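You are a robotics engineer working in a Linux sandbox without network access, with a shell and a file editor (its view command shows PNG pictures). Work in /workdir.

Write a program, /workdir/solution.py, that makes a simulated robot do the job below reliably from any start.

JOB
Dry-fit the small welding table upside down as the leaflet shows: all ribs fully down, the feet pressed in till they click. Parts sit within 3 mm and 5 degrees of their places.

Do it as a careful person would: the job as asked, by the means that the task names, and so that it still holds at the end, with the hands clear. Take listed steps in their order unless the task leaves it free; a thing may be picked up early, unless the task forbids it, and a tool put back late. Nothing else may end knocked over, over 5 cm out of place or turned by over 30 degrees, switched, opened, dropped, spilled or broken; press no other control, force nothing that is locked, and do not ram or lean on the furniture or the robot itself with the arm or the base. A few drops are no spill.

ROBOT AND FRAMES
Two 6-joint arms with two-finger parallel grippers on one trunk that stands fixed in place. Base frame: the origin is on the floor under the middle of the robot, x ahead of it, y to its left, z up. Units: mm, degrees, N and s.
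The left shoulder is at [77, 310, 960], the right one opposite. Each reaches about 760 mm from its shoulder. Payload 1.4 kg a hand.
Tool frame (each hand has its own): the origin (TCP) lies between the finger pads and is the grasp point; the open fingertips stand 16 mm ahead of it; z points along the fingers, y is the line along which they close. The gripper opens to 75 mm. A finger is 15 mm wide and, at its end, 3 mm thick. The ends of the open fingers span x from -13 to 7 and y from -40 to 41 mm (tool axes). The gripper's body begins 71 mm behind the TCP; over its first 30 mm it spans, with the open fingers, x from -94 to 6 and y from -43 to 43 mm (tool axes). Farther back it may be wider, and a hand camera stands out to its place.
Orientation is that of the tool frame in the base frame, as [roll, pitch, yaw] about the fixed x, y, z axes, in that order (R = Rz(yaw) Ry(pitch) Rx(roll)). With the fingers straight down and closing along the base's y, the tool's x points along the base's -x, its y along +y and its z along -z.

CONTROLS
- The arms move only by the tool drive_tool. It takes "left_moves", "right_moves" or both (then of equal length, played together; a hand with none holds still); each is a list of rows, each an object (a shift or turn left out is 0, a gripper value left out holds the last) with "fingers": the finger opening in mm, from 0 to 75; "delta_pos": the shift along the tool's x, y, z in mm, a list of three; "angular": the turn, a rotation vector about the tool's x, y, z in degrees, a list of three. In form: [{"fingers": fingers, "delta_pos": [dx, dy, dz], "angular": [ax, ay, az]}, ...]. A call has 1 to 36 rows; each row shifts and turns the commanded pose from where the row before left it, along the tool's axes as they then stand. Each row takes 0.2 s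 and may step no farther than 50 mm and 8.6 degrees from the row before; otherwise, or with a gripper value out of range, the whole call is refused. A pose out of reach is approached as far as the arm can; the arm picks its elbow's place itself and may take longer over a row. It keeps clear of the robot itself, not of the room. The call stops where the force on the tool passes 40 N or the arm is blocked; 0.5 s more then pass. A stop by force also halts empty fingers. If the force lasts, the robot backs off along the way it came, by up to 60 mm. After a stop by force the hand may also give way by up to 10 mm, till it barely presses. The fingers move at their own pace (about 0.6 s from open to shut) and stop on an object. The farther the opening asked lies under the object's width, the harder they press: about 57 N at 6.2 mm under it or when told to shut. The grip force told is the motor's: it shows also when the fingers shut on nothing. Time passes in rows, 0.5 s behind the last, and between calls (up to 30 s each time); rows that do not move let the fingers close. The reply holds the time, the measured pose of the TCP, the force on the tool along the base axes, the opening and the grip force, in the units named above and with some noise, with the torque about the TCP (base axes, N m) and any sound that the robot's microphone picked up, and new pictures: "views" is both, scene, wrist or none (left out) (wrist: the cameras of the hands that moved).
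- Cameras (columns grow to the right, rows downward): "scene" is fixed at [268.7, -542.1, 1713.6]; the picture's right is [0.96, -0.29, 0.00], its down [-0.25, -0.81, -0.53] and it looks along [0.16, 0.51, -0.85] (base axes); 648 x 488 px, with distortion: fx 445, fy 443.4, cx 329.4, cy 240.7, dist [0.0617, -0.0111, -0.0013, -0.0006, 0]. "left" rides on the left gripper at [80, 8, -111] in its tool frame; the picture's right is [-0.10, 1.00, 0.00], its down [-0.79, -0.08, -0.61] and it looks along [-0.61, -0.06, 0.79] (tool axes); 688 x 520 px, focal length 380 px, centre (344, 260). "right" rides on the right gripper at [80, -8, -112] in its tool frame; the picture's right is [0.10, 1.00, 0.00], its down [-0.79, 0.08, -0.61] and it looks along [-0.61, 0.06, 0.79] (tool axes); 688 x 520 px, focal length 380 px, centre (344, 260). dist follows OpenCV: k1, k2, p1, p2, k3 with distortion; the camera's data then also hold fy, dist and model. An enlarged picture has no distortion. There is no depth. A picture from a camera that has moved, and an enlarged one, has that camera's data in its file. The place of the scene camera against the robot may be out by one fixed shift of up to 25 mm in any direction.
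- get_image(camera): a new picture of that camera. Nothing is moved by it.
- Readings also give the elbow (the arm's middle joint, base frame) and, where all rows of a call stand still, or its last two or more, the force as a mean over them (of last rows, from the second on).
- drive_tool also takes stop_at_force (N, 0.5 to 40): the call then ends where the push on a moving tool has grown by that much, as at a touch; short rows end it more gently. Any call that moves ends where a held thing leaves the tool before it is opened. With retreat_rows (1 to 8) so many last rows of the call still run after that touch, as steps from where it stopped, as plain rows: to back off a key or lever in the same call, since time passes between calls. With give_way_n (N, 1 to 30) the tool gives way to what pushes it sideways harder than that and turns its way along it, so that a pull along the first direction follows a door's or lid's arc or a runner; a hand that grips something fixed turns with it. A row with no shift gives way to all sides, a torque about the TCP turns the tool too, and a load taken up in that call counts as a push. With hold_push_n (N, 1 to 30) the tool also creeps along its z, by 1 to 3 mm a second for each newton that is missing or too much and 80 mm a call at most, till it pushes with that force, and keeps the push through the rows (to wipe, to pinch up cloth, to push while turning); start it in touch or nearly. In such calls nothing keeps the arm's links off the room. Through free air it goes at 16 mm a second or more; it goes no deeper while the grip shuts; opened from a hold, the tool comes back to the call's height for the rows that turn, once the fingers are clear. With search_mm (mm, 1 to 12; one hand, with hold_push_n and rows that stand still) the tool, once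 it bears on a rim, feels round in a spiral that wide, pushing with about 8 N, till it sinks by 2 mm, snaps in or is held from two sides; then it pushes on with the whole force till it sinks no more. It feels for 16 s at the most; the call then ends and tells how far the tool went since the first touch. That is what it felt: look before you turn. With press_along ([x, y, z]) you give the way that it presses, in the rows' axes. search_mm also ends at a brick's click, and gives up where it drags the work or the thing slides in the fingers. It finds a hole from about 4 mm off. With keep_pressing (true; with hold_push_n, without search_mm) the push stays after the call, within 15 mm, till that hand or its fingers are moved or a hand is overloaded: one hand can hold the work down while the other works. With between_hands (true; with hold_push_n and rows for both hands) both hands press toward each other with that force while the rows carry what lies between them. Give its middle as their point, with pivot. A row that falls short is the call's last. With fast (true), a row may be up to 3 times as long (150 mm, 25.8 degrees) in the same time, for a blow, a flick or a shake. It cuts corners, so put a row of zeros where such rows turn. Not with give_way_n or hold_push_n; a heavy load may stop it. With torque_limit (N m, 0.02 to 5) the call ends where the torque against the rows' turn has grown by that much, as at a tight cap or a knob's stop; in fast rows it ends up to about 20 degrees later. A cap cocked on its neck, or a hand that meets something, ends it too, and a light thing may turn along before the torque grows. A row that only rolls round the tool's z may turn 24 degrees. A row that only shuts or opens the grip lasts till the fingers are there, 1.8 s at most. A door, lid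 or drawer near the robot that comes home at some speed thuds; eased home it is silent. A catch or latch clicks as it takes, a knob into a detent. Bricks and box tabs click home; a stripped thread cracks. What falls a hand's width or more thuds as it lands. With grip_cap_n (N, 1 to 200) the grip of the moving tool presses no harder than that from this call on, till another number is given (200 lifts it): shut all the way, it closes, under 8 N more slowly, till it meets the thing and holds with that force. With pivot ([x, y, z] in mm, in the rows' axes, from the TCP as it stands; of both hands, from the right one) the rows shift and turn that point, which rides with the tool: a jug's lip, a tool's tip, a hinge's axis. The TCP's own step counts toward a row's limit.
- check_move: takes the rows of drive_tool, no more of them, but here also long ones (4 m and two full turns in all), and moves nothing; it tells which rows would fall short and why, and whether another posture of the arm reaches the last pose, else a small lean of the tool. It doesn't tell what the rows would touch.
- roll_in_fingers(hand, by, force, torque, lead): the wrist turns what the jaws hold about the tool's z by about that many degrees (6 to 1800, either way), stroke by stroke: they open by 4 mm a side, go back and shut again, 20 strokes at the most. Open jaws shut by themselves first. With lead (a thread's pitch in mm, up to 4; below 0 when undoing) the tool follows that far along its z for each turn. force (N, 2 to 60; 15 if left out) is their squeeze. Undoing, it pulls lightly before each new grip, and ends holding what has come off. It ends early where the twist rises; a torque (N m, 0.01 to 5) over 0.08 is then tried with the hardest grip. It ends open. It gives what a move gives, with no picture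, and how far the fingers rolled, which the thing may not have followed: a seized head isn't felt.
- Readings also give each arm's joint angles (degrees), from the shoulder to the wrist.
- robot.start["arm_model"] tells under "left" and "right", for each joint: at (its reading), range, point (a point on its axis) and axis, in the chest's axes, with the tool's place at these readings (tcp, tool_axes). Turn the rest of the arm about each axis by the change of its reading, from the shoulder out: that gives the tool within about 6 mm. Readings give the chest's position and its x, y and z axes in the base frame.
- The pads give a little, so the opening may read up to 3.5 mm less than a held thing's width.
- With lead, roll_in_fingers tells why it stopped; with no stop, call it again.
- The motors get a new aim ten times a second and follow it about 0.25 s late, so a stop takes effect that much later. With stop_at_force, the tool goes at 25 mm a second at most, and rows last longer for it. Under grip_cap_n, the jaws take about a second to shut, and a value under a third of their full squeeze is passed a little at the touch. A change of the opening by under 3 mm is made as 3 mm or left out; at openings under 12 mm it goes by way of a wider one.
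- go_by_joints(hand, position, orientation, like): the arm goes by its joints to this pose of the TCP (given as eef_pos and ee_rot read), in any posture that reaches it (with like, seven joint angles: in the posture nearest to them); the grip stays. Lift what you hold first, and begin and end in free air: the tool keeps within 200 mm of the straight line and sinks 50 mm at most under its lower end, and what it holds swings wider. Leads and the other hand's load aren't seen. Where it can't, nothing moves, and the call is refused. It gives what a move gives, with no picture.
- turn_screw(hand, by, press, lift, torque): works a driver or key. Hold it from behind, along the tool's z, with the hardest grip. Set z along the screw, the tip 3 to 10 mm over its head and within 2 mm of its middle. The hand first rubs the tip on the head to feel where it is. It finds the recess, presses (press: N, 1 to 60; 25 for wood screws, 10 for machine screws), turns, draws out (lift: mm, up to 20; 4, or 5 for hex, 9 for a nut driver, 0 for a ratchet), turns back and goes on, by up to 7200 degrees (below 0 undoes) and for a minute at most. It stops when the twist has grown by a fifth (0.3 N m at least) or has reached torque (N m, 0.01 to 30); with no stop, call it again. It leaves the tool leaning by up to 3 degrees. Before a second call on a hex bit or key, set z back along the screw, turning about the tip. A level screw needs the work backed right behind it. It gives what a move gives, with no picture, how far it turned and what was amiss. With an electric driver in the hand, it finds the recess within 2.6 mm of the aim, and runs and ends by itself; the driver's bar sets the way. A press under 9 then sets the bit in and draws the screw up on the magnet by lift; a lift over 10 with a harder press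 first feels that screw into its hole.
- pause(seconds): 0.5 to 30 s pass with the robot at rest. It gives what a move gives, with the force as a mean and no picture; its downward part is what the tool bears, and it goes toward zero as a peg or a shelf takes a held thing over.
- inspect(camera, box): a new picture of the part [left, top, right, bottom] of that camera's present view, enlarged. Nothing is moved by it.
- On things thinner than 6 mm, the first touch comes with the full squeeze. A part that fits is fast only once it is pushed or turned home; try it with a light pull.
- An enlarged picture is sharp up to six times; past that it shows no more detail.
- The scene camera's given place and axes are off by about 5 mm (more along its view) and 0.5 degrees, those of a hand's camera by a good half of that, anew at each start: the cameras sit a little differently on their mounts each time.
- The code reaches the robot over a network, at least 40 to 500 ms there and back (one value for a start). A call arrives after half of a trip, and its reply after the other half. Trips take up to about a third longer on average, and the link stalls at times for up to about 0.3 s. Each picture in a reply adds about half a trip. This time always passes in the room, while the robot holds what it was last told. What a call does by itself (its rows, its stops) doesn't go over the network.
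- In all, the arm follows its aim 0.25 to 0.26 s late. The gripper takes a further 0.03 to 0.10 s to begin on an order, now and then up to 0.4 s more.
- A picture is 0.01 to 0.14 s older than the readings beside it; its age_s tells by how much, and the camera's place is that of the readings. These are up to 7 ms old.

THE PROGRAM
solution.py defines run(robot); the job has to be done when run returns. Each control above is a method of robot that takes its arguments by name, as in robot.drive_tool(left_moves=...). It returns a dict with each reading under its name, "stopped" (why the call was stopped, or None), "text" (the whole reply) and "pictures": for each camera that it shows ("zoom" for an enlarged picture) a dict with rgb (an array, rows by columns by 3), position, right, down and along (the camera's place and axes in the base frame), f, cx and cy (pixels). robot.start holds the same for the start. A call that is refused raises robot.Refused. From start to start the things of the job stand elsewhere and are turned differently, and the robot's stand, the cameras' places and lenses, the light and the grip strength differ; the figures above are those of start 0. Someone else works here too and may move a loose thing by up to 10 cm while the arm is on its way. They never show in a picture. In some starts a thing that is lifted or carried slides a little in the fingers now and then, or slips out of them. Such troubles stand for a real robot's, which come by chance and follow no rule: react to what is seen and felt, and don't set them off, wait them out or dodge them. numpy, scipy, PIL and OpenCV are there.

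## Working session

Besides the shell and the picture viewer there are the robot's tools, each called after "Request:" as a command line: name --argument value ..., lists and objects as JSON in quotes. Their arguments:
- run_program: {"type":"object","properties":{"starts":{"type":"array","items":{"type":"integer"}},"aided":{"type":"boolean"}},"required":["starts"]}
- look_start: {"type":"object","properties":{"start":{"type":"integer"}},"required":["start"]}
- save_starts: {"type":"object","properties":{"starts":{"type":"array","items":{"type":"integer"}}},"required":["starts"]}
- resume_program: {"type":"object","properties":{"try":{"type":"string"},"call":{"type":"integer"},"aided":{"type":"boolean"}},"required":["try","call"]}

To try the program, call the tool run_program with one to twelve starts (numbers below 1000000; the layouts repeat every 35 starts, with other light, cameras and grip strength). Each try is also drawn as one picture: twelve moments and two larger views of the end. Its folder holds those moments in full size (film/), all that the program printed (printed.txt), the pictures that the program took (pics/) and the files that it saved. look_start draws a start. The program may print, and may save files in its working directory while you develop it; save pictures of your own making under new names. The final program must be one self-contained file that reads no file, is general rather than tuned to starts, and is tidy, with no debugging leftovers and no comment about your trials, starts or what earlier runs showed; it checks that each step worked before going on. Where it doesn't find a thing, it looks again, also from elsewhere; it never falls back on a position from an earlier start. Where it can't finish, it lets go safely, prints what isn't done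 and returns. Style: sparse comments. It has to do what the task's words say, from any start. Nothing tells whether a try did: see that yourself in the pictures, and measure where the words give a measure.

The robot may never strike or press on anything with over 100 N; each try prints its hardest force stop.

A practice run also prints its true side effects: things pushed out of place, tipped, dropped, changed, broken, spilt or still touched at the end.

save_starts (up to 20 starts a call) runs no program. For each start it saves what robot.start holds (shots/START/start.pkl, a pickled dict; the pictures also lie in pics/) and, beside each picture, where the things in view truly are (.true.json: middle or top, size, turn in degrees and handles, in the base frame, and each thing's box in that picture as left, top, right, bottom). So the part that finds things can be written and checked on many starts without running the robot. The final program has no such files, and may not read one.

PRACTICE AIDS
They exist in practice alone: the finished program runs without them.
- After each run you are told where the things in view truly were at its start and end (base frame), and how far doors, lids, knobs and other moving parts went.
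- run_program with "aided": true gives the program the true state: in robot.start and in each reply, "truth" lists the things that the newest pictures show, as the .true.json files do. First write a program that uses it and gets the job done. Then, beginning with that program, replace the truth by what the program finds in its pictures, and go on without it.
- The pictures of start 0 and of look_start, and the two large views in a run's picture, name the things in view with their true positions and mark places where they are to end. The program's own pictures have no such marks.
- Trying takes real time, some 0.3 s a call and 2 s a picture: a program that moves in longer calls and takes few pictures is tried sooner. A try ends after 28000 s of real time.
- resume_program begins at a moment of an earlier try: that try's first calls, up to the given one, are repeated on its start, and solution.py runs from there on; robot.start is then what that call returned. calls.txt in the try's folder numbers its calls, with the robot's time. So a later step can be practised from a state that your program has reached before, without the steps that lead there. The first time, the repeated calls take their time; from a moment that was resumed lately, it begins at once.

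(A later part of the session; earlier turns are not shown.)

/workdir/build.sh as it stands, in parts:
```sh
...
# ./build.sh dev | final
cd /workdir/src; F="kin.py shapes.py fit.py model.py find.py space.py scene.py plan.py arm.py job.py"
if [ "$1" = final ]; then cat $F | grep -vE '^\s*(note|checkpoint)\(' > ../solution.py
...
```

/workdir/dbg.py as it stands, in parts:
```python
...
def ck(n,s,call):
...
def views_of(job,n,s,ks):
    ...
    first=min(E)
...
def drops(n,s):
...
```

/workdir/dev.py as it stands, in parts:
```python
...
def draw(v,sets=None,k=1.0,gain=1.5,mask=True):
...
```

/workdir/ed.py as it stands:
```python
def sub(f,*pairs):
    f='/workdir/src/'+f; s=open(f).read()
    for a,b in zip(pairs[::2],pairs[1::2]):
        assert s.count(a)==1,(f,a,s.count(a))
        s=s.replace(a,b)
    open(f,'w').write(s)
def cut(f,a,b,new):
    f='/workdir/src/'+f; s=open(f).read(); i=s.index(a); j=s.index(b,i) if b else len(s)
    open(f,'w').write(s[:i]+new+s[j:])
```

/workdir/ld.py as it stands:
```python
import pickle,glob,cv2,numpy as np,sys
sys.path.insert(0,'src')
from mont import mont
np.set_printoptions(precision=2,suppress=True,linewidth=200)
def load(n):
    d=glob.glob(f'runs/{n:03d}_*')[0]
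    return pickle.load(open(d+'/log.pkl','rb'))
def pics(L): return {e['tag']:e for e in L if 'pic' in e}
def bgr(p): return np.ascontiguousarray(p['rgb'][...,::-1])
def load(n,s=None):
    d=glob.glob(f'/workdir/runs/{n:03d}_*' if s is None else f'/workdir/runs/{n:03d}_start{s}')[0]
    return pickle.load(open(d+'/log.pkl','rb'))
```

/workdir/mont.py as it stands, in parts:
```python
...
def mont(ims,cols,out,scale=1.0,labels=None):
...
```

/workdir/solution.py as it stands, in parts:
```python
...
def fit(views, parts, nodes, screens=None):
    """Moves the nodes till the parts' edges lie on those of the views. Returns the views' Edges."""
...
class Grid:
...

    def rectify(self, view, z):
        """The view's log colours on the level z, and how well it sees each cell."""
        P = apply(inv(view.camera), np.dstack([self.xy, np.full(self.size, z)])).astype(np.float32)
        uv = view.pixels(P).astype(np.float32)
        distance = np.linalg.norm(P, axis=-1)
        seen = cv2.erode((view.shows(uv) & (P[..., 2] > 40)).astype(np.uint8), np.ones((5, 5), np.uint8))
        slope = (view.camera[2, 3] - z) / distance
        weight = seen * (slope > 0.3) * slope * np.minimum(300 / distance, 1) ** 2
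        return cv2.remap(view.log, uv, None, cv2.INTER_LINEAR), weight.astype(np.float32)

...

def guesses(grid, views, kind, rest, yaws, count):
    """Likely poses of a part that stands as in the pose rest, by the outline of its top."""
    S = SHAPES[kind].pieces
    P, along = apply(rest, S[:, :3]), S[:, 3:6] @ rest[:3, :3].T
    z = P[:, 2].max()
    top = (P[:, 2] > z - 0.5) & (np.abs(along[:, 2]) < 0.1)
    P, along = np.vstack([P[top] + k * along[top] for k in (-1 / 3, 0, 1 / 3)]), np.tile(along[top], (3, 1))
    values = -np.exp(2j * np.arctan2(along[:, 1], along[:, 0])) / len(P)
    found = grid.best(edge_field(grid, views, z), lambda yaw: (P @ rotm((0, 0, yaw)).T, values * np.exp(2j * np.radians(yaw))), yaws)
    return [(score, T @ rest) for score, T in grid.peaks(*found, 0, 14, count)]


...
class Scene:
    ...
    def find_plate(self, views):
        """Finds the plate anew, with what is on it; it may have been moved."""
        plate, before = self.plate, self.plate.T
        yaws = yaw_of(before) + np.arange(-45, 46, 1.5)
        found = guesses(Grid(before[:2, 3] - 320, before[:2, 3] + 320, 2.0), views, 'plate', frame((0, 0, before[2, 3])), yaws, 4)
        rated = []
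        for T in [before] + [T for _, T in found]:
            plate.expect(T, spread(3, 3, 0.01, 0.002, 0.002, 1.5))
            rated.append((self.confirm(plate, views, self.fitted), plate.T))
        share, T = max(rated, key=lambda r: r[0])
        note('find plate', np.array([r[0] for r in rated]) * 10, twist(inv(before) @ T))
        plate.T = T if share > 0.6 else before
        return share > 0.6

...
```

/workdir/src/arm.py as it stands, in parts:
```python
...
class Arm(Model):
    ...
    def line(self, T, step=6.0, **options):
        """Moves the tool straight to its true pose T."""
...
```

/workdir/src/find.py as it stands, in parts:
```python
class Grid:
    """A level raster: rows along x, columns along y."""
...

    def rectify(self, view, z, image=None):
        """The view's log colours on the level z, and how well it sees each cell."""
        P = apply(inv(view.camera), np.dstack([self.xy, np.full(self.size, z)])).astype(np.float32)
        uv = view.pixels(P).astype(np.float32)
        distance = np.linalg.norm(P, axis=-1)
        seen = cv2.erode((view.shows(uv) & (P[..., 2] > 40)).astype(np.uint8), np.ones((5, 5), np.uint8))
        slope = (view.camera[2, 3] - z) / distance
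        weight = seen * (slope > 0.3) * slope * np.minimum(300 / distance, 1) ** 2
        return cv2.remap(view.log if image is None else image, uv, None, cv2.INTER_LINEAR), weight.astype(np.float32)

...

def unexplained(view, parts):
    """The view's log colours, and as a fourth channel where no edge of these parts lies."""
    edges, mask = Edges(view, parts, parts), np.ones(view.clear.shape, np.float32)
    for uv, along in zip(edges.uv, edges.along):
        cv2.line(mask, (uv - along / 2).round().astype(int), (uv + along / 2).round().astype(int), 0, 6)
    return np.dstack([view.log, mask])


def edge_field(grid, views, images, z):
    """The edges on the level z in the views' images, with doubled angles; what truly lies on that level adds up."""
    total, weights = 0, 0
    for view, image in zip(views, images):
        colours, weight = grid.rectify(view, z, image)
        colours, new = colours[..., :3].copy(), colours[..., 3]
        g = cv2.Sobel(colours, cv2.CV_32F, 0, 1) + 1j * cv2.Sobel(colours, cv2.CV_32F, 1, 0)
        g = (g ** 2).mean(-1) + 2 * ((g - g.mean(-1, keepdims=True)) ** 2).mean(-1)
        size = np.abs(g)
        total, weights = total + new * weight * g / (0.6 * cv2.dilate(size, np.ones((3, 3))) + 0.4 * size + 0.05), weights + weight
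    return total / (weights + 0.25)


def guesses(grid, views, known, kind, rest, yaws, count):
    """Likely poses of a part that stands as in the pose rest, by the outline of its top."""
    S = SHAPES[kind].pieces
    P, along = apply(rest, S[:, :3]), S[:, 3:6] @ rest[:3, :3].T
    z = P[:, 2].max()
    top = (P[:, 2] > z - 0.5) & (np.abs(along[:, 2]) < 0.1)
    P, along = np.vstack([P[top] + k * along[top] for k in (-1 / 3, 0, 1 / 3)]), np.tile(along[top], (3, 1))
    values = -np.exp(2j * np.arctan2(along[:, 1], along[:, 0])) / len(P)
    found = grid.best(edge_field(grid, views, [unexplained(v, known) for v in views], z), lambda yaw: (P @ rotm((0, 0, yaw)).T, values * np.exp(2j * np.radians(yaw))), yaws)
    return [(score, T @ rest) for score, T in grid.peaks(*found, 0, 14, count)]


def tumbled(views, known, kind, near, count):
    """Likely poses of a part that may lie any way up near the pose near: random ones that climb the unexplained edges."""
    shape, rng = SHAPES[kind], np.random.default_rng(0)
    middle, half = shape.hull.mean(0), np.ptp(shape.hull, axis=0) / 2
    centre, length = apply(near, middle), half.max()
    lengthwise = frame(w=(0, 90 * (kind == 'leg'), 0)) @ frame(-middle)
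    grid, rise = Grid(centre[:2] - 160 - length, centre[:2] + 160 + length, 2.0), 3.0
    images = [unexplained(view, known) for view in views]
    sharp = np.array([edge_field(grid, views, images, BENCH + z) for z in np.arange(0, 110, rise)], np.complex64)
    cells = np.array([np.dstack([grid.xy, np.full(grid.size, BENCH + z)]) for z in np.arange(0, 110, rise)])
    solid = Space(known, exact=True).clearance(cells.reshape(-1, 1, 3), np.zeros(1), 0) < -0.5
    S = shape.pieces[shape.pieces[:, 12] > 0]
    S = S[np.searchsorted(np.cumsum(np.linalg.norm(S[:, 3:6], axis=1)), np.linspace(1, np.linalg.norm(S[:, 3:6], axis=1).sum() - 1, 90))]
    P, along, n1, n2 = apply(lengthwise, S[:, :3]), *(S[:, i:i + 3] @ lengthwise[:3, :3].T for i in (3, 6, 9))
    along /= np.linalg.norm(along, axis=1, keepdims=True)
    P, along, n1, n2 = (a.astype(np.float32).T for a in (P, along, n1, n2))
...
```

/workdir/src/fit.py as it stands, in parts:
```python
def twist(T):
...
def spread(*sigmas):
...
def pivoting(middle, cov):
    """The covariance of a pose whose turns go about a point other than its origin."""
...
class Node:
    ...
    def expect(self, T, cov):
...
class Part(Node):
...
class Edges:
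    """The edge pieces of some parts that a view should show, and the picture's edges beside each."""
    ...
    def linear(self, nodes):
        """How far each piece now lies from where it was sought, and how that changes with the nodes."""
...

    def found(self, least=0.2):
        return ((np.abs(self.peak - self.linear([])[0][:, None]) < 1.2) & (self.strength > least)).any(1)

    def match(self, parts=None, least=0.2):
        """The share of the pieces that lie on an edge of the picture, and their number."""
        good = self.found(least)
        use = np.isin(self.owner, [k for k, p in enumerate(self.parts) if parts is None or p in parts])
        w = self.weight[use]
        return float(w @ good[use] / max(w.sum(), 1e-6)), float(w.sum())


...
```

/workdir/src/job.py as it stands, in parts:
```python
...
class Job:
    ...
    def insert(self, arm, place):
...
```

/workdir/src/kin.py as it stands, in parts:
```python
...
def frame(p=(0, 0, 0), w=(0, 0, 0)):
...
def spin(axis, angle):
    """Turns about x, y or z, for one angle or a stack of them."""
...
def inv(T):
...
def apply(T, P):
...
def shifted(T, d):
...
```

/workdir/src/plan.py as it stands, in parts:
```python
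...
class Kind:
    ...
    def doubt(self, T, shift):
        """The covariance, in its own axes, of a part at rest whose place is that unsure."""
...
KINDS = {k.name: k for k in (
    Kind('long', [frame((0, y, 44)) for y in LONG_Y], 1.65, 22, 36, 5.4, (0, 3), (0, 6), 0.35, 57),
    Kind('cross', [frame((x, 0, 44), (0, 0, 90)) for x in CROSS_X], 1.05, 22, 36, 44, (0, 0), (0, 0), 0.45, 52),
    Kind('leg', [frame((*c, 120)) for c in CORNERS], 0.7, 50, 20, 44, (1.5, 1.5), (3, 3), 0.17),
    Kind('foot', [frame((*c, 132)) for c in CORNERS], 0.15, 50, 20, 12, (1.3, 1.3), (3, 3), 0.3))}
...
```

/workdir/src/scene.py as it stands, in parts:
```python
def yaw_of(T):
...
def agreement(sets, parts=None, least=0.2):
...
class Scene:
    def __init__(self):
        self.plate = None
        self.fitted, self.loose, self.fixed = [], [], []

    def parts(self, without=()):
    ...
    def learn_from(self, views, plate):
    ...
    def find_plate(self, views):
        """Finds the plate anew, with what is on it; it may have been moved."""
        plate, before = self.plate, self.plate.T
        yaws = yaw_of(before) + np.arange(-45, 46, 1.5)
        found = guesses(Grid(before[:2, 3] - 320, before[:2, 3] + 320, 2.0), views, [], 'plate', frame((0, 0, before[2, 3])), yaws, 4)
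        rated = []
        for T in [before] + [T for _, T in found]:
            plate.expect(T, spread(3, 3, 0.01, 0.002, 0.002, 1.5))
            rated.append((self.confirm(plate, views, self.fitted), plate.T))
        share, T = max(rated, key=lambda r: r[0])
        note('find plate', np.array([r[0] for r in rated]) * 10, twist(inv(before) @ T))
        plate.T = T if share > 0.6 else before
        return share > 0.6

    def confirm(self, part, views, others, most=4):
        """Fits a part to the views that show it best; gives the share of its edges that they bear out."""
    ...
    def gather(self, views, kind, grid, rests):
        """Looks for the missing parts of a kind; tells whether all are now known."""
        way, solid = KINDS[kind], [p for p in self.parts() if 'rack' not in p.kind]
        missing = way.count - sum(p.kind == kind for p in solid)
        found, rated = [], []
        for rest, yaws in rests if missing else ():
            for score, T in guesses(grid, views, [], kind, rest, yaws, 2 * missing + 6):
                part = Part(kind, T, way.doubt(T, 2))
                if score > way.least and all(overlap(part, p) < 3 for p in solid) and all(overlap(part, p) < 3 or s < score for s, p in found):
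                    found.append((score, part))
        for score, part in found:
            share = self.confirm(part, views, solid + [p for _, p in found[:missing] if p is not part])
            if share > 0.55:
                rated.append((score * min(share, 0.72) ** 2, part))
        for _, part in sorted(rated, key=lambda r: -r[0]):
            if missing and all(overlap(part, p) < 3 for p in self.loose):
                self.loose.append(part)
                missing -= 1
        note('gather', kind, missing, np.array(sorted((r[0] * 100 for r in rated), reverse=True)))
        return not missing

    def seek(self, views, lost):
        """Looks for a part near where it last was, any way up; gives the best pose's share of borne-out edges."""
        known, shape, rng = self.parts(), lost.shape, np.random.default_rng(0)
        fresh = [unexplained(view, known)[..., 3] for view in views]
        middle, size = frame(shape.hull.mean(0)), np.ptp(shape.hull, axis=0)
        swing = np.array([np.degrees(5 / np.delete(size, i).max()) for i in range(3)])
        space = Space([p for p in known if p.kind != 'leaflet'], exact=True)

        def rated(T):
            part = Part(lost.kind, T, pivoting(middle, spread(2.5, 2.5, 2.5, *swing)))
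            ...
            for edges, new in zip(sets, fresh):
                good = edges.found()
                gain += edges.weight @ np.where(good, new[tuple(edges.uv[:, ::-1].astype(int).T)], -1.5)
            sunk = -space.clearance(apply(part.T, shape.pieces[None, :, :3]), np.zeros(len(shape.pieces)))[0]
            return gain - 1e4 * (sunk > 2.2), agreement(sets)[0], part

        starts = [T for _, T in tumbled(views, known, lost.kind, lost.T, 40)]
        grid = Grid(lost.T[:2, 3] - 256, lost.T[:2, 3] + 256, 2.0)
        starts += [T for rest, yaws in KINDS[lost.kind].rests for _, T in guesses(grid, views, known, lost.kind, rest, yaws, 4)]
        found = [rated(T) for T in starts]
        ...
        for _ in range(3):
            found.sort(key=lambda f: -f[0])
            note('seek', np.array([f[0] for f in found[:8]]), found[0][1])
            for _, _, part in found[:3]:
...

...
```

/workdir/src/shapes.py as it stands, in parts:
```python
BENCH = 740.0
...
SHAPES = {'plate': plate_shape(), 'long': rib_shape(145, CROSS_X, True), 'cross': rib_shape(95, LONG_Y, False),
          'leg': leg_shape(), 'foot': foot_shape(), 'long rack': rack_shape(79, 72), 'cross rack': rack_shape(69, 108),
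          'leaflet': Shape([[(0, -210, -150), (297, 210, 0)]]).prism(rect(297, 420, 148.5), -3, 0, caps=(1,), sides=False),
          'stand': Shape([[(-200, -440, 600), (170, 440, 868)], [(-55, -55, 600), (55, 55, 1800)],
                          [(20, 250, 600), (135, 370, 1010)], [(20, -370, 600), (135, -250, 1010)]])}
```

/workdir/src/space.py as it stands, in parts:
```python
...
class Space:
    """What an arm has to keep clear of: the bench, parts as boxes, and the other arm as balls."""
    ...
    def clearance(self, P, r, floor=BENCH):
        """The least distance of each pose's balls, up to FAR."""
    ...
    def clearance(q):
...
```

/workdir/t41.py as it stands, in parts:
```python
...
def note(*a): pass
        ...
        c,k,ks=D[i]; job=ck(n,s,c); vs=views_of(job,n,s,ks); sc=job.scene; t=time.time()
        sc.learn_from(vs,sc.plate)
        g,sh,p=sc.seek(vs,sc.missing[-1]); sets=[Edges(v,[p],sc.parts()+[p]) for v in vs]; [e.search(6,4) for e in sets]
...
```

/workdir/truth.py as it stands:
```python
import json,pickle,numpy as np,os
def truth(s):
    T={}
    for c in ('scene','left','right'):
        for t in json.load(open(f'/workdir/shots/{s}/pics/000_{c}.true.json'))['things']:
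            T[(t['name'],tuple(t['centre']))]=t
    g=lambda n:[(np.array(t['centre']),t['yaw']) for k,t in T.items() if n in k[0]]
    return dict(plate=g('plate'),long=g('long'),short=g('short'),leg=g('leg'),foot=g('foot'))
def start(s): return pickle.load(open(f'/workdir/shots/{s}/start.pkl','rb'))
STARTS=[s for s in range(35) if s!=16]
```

View /workdir/v/m.png

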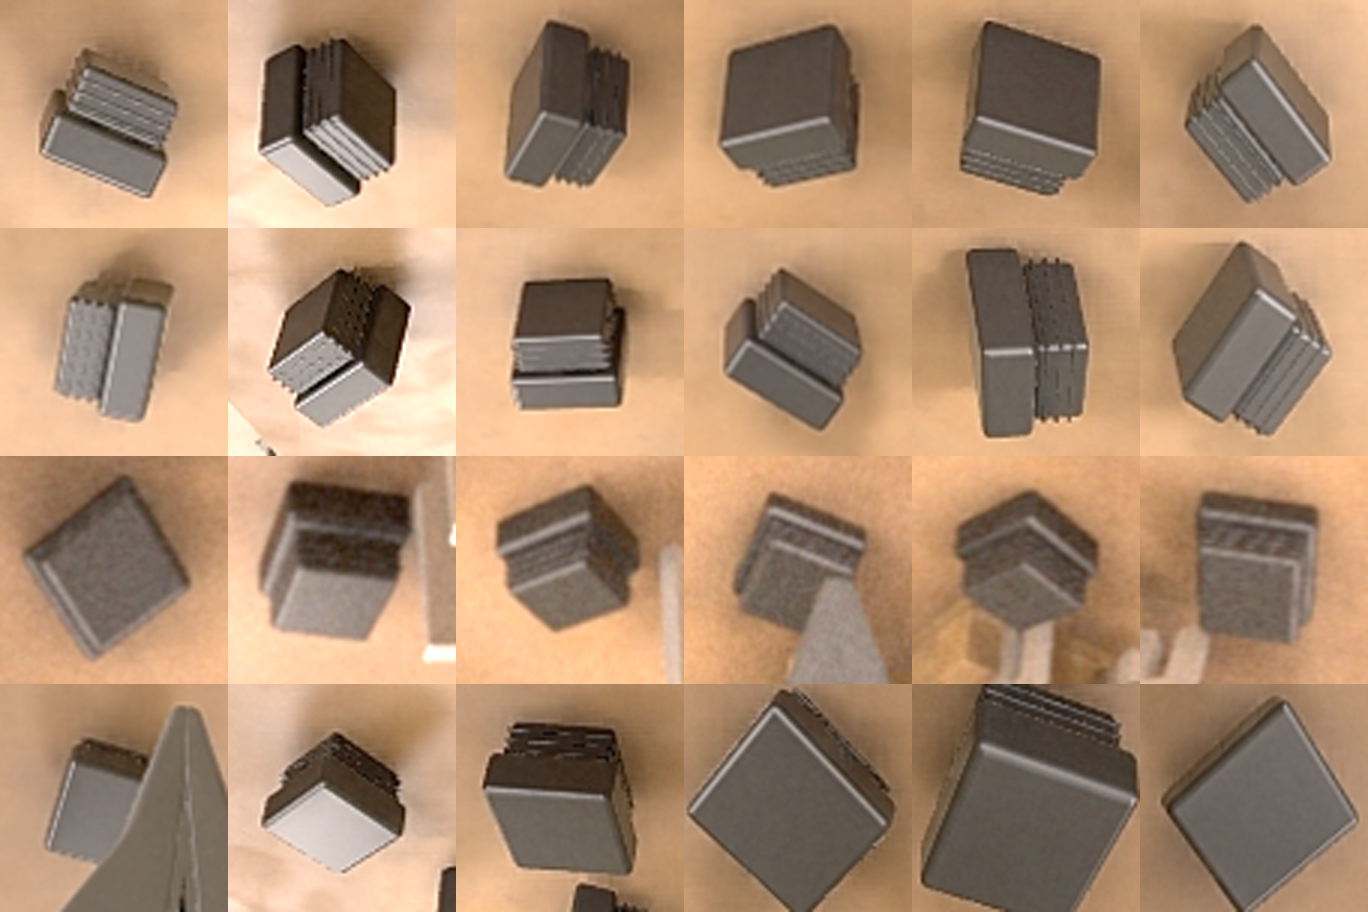

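```bash
cd /workdir && cat > e6.py <<'E'
from ed import *
sub('scene.py', """                good = edges.found()
                gain += edges.weight @ np.where(good, new[tuple(edges.uv[:, ::-1].astype(int).T)], -1.5)
            sunk = -space.clearance(apply(part.T, shape.pieces[None, :, :3]), np.zeros(len(shape.pieces)))[0]
            return gain - 1e4 * (sunk > 2.2), agreement(sets)[0], part
""", """                support = 2.2 * edges.support() - 1.1
                gain += edges.weight @ np.minimum(support, new[tuple(edges.uv[:, ::-1].astype(int).T)])
            sunk = space.clearance(apply(part.T, shape.pieces[:, :3])[:, None], np.zeros(1), BENCH - 2) < -1
            return gain - 10 * sunk.sum(), agreement(sets)[0], part
""")
sub('fit.py', '''    def found(self, least=0.2):
        return ((np.abs(self.peak - self.linear([])[0][:, None]) < 1.2) & (self.strength > least)).any(1)
''', '''    def support(self):
        """The strength of the picture's edge under each piece."""
        return ((np.abs(self.peak - self.linear([])[0][:, None]) < 1.2) * self.strength).max(1)
''', "good = self.found(least)", "good = self.support() > least")
sub('scene.py', "    def seek(self, views, lost):", '''    def review(self, views):
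        """Fits the loose parts to these views; one that they should show but do not counts as lost."""
        for part in list(self.loose):
            T, others = part.T, self.parts([part])
            if sum(Edges(v, [part], others + [part]).weight.sum() for v in views) > 100:
                part.expect(T, KINDS[part.kind].doubt(T, 1.5))
                share = self.confirm(part, views, others, len(views))
                note('review', part.kind, share, twist(inv(T) @ part.T))
                if share < 0.5:
                    part.T = T
                    self.loose.remove(part)
                    self.lost.append(part)

    def seek(self, views, lost):''', "self.fitted, self.loose, self.fixed = [], [], []", "self.fitted, self.loose, self.lost, self.fixed = [], [], [], []")
E
python e6.py; sed -i 's/sc.learn_from(vs,sc.plate)/sc.learn_from(vs,sc.plate); sc.lost=[]; sc.review(vs)/; s/^def note.*/def note(*a): os.environ.get("V") and print(*a)/' t41.py; export V=1; python t41.py "((29,21,(2,3)),)" v/m.png > o1.txt & python t41.py "((29,17,(2,3)),)" v/m2.png > o2.txt; wait; cut -c1-110 o1.txt o2.txt;  python mont.py v/m.png 1 1 v/m.png v/m2.png
```

```text
29 21 2 long 25s gain 199 share 0.84 count 724 [416. 127. 781.] tilt 51
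29 21 3 cross 18s gain -4 share 0.62 count 187 [ 318. -284.  760.] tilt 43
29 17 2 leg 16s gain -49 share 0.55 count 185 [763. 378. 827.] tilt 92
29 17 3 long 24s gain 205 share 0.71 count 786 [385. 143. 769.] tilt 91
```

View /workdir/v/m.png

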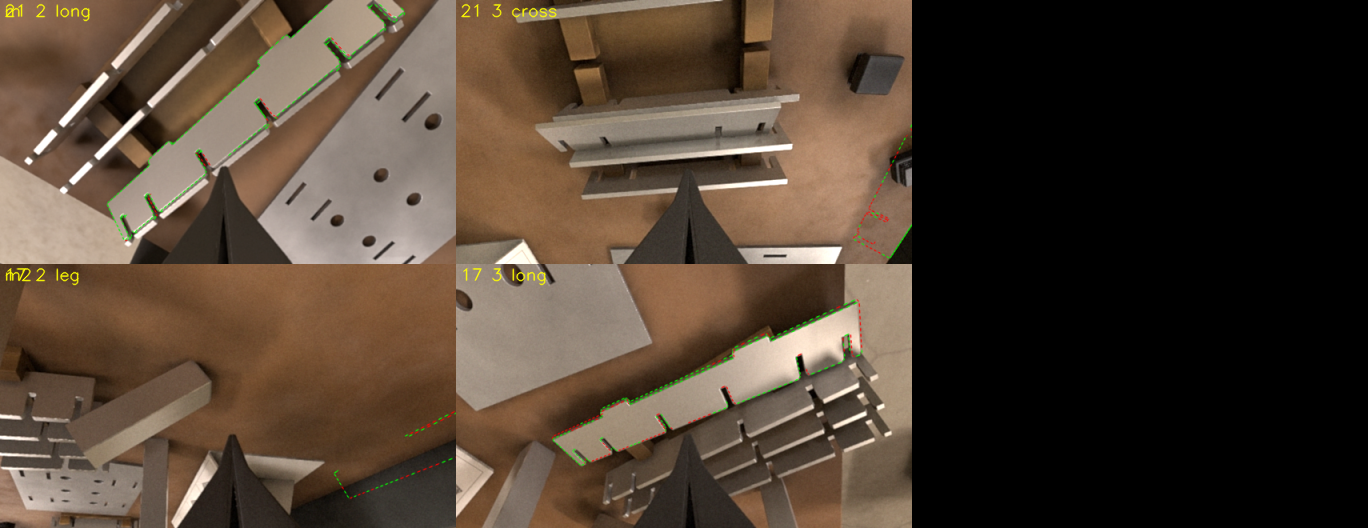

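```bash
cd /workdir && cat > e6.py <<'E'
from ed import *
cut('find.py', "def tumbled(", None, '''def edge_map(image, blur):
    """A picture's new edges, spread out and made to add up to nothing."""
    g = (doubled_edges(image[..., :3].copy(), 0.02) * image[..., 3]).astype(np.complex64)
    g = np.dstack([g.real, g.imag])
    return ((cv2.GaussianBlur(g, (0, 0), blur) - 0.7 * cv2.GaussianBlur(g, (0, 0), 3 * blur)) * blur).view(np.complex64)[..., 0]


def tumbled(views, known, kind, near, count):
    """Likely poses of a part that may lie any way up close to the pose near: random ones that climb the new edges."""
    shape, rng = SHAPES[kind], np.random.default_rng(0)
    middle, length = shape.hull.mean(0), np.ptp(shape.hull, axis=0).max() / 2
    lengthwise = frame(w=(0, 90 * (kind == 'leg'), 0)) @ frame(-middle)
    images = [np.dstack([view.log, unexplained(view, known) * view.clear]) for view in views]
    S = shape.pieces[shape.pieces[:, 12] > 0]
    S = S[rng.permutation(len(S))[:120]]
    P, along, n1, n2 = apply(lengthwise, S[:, :3]), *(S[:, i:i + 3] @ lengthwise[:3, :3].T for i in (3, 6, 9))
    outline = np.float32([np.c_[P, np.ones(len(P))], np.c_[P + along, np.ones(len(P))]]).swapaxes(1, 2)
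    faces = np.float32([np.c_[n, -(n * P).sum(1)] for n in (n1, n2)]).swapaxes(1, 2)

    def poses(X):
        return shifted(spin(2, X[:, 3]) @ spin(1, X[:, 4]) @ spin(0, X[:, 5]), X[:, :3])

    def score(X, maps, some):
        T, total = poses(X), 0
        for view, edges in zip(views, maps):
            C = np.float32(inv(view.camera) @ T)
            a, b = ((C[:, 0] @ p + 1j * (C[:, 1] @ p)) * view.f / np.maximum(C[:, 2] @ p, 30) for p in outline[..., :some])
            at = a + complex(*view.centre + 0.5)
            inside = (at.real > 0) & (at.real < view.size[0]) & (at.imag > 0) & (at.imag < view.size[1])
            edge = edges.ravel()[(at.imag.astype(np.int32) * view.size[0] + at.real.astype(np.int32)) * inside]
            eye = np.float32(np.c_[-np.einsum('nij,ni->nj', C[:, :3, :3], C[:, :3, 3]), np.ones(len(C))])
            facing = np.maximum(eye @ faces[0, :, :some], eye @ faces[1, :, :some]) > 0
            total = total - ((edge * np.conj(b - a) ** 2).real / (np.abs(b - a) ** 2 + 4) * (inside & facing)).mean(1)
        return total / len(views) - np.maximum(BENCH - 2 - (T[:, 2] @ outline[0]).min(1), 0) / 300

    def drawn(n):
        X = rng.normal(size=(n, 6)) * (45, 45, 0, 1, 1, 1) + (*apply(near, middle)[:2], 0, 0, 0, 0)
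        X[:, 3] = yaw_of(near @ inv(lengthwise)) + X[:, 3] * rng.choice((5, 5, 20, 180) if length > 90 else (180,), n)
        X[:, 4] *= rng.choice((0, 0, 4, 20) if length > 90 else (0, 0, 15, 50), n)
        X[:, 5] = rng.choice(range(0, 360, 90), n) + X[:, 5] * rng.choice((0, 40), n)
        X[:, 2] = BENCH - (poses(X)[:, 2] @ outline[0]).min(1) + rng.uniform(0, 55, n) * (rng.random(n) < 0.6)
        return X

    X, stride = None, np.array([3, 3, 4, 200 / length, 200 / length, 12])
    for blur, some, keep in ((5.0, 50, 900), (3.0, 80, 300), (1.6, 120, 300)):
        maps = [edge_map(image, blur) for image in images]
        if X is None:
            X = np.vstack([X[np.argsort(-score(X, maps, some))[:20]] for X in (drawn(3000) for _ in range(100))])
        best = score(X, maps, some)
        for _ in range(40):
            Y = X + rng.normal(size=X.shape) * stride * blur / 5 * (rng.random(X.shape) < 0.6)
            Y[:, :3] += poses(X)[:, :3, 0] * rng.normal(size=(len(X), 1)) * length / 12 * (rng.random((len(X), 1)) < 0.3)
            new = score(Y, maps, some)
            X, best = np.where((new > best)[:, None], Y, X), np.maximum(new, best)
        X = X[np.argsort(-best)[:keep]]
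    found = []
    for T in poses(X):
        if len(found) < count and all(cdist(apply(T, P), apply(other, P)).min(1).mean() > length / 40 + 4 for other in found):
            found.append(T)
    return [T @ lengthwise for T in found]
''')
cut('find.py', "def unexplained(", "def guesses(", '''def unexplained(view, parts):
    """Where in a view no edge of these parts lies."""
    edges, mask = Edges(view, parts, parts), np.ones(view.clear.shape, np.float32)
    for uv, along in zip(edges.uv, edges.along):
        cv2.line(mask, (uv - along / 2).round().astype(int), (uv + along / 2).round().astype(int), 0, 4)
    return mask


def doubled_edges(colours, faint, across=(1, 0)):
    """Edges as complex numbers with twice their normals' angles; all but faint ones have about the same size."""
    g = cv2.Sobel(colours, cv2.CV_32F, *across) + 1j * cv2.Sobel(colours, cv2.CV_32F, *across[::-1])
    g = (g ** 2).mean(-1) + 2 * ((g - g.mean(-1, keepdims=True)) ** 2).mean(-1)
    size = np.abs(g)
    return g / (0.6 * cv2.dilate(size, np.ones((3, 3))) + 0.4 * size + faint)


def edge_field(grid, views, z):
    """The views' edges on the level z; what truly lies on that level adds up."""
    total, weights = 0, 0
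    for view in views:
        colours, weight = grid.rectify(view, z)
        total, weights = total + weight * doubled_edges(colours, 0.05, (0, 1)), weights + weight
    return total / (weights + 0.25)


''')
sub('find.py', "view.log if image is None else image", "view.log", "def rectify(self, view, z, image=None):", "def rectify(self, view, z):",
"edge_field(grid, views, [unexplained(v, known) for v in views], z), lambda", "edge_field(grid, views, z), lambda", "def guesses(grid, views, known, kind,", "def guesses(grid, views, kind,")
sub('scene.py', "2.0), views, [], 'plate'", "2.0), views, 'plate'", "guesses(grid, views, [], kind,", "guesses(grid, views, kind,", "guesses(grid, views, known, lost.kind", "guesses(grid, views, lost.kind",
"unexplained(view, known)[..., 3]", "unexplained(view, known)", "starts = [T for _, T in tumbled(views, known, lost.kind, lost.T, 40)]", "starts = tumbled(views, known, lost.kind, lost.T, 40)",
"            found.sort(key=lambda f: -f[0])\n", "            note('rank', np.argsort([-f[0] for f in found])[:4])\n            found.sort(key=lambda f: -f[0])\n")
E
python e6.py; sed -i 's/^def note.*/import dev; dev.note=lambda *a: os.environ.get("V") and a[0] in os.environ["V"] and print(*a)/' t41.py; export V=rank; python t41.py "((29,21,(2,3,5)),)" v/m.png > o1.txt & python t41.py "((29,17,(2,3,6)),)" v/m2.png > o2.txt; wait; cut -c1-110 o1.txt o2.txt;  python mont.py v/m.png 1 1 v/m.png v/m2.png
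```

```text
rank [ 0 26 20 14]
rank [ 0 52 51 45]
rank [ 0  1 79 83]
29 21 2 long 18s gain 248 share 0.83 count 715 [416. 127. 781.] tilt 51
rank [25 23 19 24]
rank [33 35 29 30]
rank [55 58 61  0]
29 21 3 cross 14s gain -67 share 0.58 count 274 [ 521. -173.  769.] tilt 149
rank [0 5 1 2]
rank [30 22 21 25]
rank [57 70 61 67]
29 21 5 cross 14s gain 322 share 0.92 count 523 [ 553. -261.  778.] tilt 10
rank [1 0 5 2]
rank [53 54 68 44]
rank [91  0 80 74]
29 17 2 leg 15s gain 194 share 0.76 count 471 [545. 305. 786.] tilt 125
rank [1 8 0 3]
rank [40 33 28 29]
rank [ 0 55  1  2]
29 17 3 long 15s gain 225 share 0.71 count 786 [385. 143. 769.] tilt 91
rank [ 0  2  1 12]
rank [34 25 22 32]
rank [ 0  1 59  2]
29 17 6 cross 13s gain 313 share 0.92 count 559 [ 528. -341.  777.] tilt 60
```

View /workdir/v/m.png

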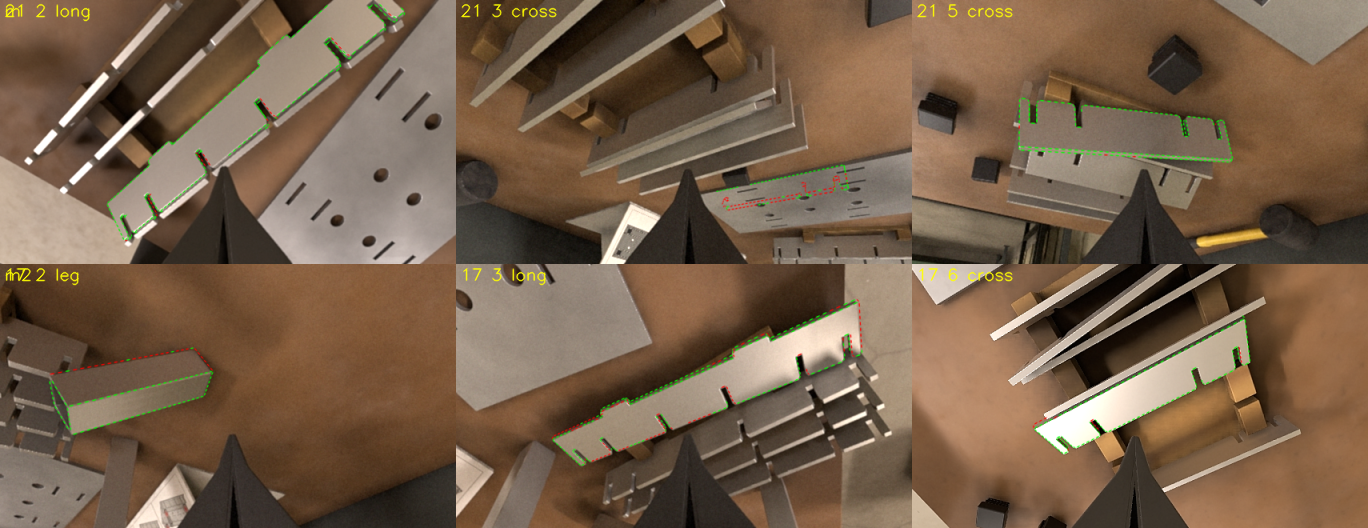

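```bash
cd /workdir && cat > t43.py <<'E'
from dbg import *
import dev; dev.note=lambda *a: print(*a)
from mont import mont
n,s,i=29,21,3
c,k,ks=list(drops(n,s))[i]; job=ck(n,s,c); vs=views_of(job,n,s,ks); sc=job.scene
sc.learn_from(vs,sc.plate); sc.lost=[]; sc.review(vs)
print([p.T[:3,3].round() for p in sc.loose if p.kind=='cross'], sc.missing[-1].T[:3,3])
R=[]
for roll in (25,35,45,55):
  for dy in (-4,0,4):
    p=Part('cross',frame((553,-345+dy,783),(0,0,7))@frame(w=(roll,0,0))@frame((0,0,22)),pivoting(frame((0,0,-22)),spread(3,3,3,7,1.5,1.5)))
    sets=fit(vs,[p],[p],sc.parts()+[p]); R.append((agreement(sets),p,sets))
a,p,sets=max(R,key=lambda r:r[0][0]); print(a,apply(p.T,(0,0,-22)),np.degrees(np.arccos(p.T[2,2])),[round(r[0][0],2) for r in R])
print([ (e.support().mean().round(2), unexplained(e.view,sc.parts())[tuple(e.uv[:,::-1].astype(int).T)].mean().round(2)) for e in sets])
for T in tumbled(vs,sc.parts(),'cross',sc.missing[-1].T,8): print(apply(T,(0,0,-22)).round(),np.degrees(np.arccos(T[2,2])).round(),end='; ')
mont([draw(e.view,sets,gain=1.3,mask=False)[:330,60:630] for e in sets],3,'v/m.png',0.8)
E
python t43.py
```

```text
review cross 0.7674455572674448 [-1.41  0.07 -0.15 -0.52 -0.18 -0.01]
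review cross 0.8903100130748773 [-1.27  0.09  1.5  -0.07 -0.25  0.21]
review cross 0.597280221715402 [-0.88 -3.86  1.15  6.7  -1.6   0.22]
review cross 0.9047016497812194 [-1.09  0.24  1.72 -0.33 -0.25  0.37]
review cross 0.6995561544869585 [-0.64  0.4  -0.73 -1.02  0.09 -0.33]
review foot 0.7345575543363605 [ 1.29 -0.44 -0.67  0.09  0.34 -0.42]
[array([ 554., -279.,  793.]), array([ 580., -420.,  793.]), array([ 567., -353.,  795.]), array([ 587., -455.,  793.]), array([ 561., -313.,  792.])] [ 561.69 -328.81  888.52]
(np.float64(0.5775420421454288), np.float64(533.5503494878876)) [ 546.96 -340.76  782.3 ] 47.97009760493717 [np.float64(0.48), np.float64(0.56), np.float64(0.57), np.float64(0.55), np.float64(0.52), np.float64(0.58), np.float64(0.55), np.float64(0.54), np.float64(0.56), np.float64(0.51), np.float64(0.49), np.float64(0.52)]
[(np.float32(0.54), np.float32(0.57)), (np.float32(0.11), np.float32(0.75)), (np.float32(0.22), np.float32(0.49)), (np.float32(0.49), np.float32(0.65)), (np.float32(0.3), np.float32(0.27)), (np.float32(0.57), np.float32(0.52))]
[ 554. -314.  766.] 29.0; [ 578. -310.  769.] 149.0; [ 570. -310.  765.] 31.0; [ 553. -314.  770.] 29.0; [ 575. -311.  761.] 141.0; [ 568. -301.  778.] 118.0; [ 538. -316.  767.] 150.0; [ 554. -304.  777.] 72.0; 
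```

View /workdir/v/m.png

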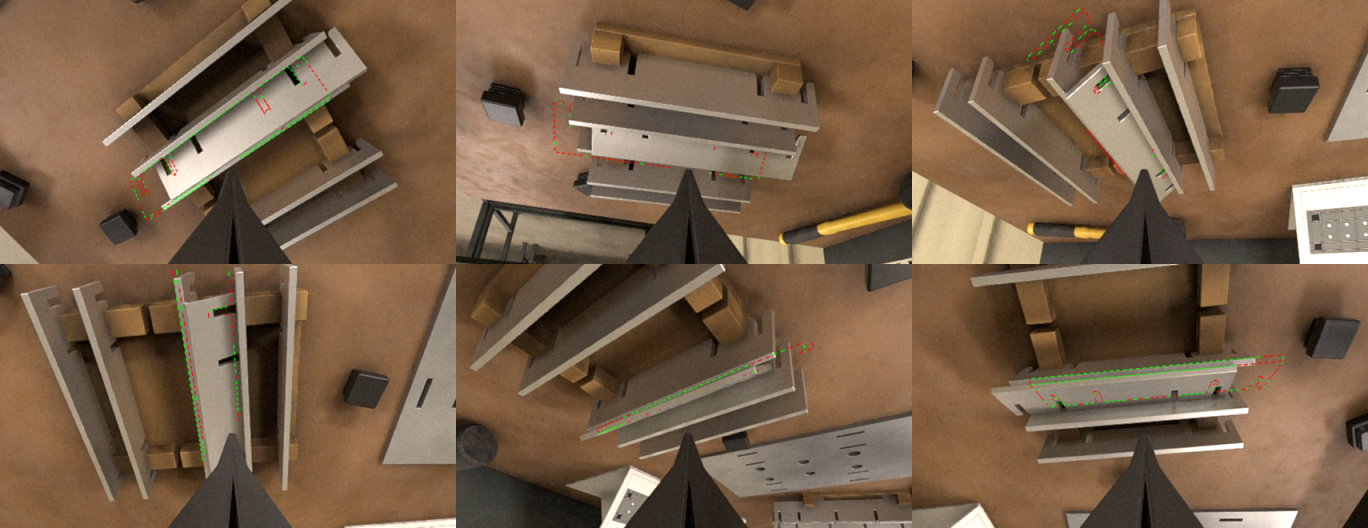

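```bash
cd /workdir && cat > e6.py <<'E'
from ed import *
sub('find.py', """    def poses(X):
""", """    grid = Grid(near[:2, 3] - 300, near[:2, 3] + 300, 3.0)
    space = Space(known, exact=True)
    solid = np.array([space.clearance(np.insert(grid.xy, 2, BENCH + z, -1).reshape(-1, 1, 3), np.zeros(1), BENCH - 2) < 1
                      for z in range(-3, 130, 3)]).reshape(-1, *grid.size)

    def poses(X):
""", """        return total / len(views) - np.maximum(BENCH - 2 - (T[:, 2] @ outline[0]).min(1), 0) / 300
""", """        cells = [((T[:, i] @ outline[0, :, :some] - low) / 3 + 0.5).astype(int) for i, low in zip((2, 0, 1), (BENCH - 3, *grid.low))]
        return total / len(views) - 0.3 * solid.ravel()[np.ravel_multi_index(cells, solid.shape, 'clip')].mean(1)
""")
sub('scene.py', """                if share < 0.5:
                    part.T = T
""", """                if share < 0.68:
                    part.T = T
                if share < 0.45:
""")
E
python e6.py; export V=none; python t41.py "((29,21,(1,3,4,5)),(29,25,(3,4,6,7,8)))" v/m.png > o1.txt & python t41.py "((29,17,(4,7,8)),(28,3,(1,)),(28,7,(0,)),(28,5,(2,)),(28,9,(2,)),(28,12,(2,)),(28,1,(0,)))" v/m2.png > o2.txt; wait; cut -c1-110 o1.txt o2.txt;  python mont.py v/m.png 2 0.55 v/m.png v/m2.png
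```

```text
29 21 1 leg 20s gain 111 share 0.76 count 302 [561. 381. 801.] tilt 0
29 21 3 cross 21s gain -23 share 0.66 count 511 [ 579. -336.  786.] tilt 50
29 21 4 foot 17s gain 38 share 0.67 count 238 [ 464. -481.  755.] tilt 81
29 21 5 cross 17s gain 324 share 0.92 count 523 [ 553. -261.  778.] tilt 10
29 25 3 long 21s gain 376 share 0.84 count 760 [414. 111. 747.] tilt 85
29 25 4 cross 18s gain 357 share 0.87 count 644 [ 451. -293.  786.] tilt 28
29 25 6 cross 15s gain 214 share 0.76 count 613 [ 446. -311.  791.] tilt 0
29 25 7 long 19s gain -65 share 0.70 count 896 [419. 260. 782.] tilt 53
29 25 8 leg 15s gain 164 share 0.83 count 209 [232. 272. 756.] tilt 89
29 17 4 cross 21s gain 348 share 0.97 count 541 [ 541. -270.  789.] tilt 6
29 17 7 long 17s gain 43 share 0.71 count 645 [403. 116. 749.] tilt 84
29 17 8 leg 18s gain 197 share 0.87 count 365 [467. 309. 793.] tilt 46
28 3 1 cross 21s gain 267 share 0.92 count 501 [ 462. -335.  777.] tilt 60
28 7 0 long 19s gain 523 share 0.89 count 921 [481. 274. 791.] tilt 0
28 5 2 leg 14s gain 70 share 0.71 count 208 [611. 442. 757.] tilt 90
28 9 2 leg 17s gain 238 share 0.84 count 361 [473. 384. 754.] tilt 90
28 12 2 leg 17s gain 142 share 0.76 count 306 [500. 394. 755.] tilt 91
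28 1 0 long 20s gain 73 share 0.75 count 919 [422. 226. 774.] tilt 0
```

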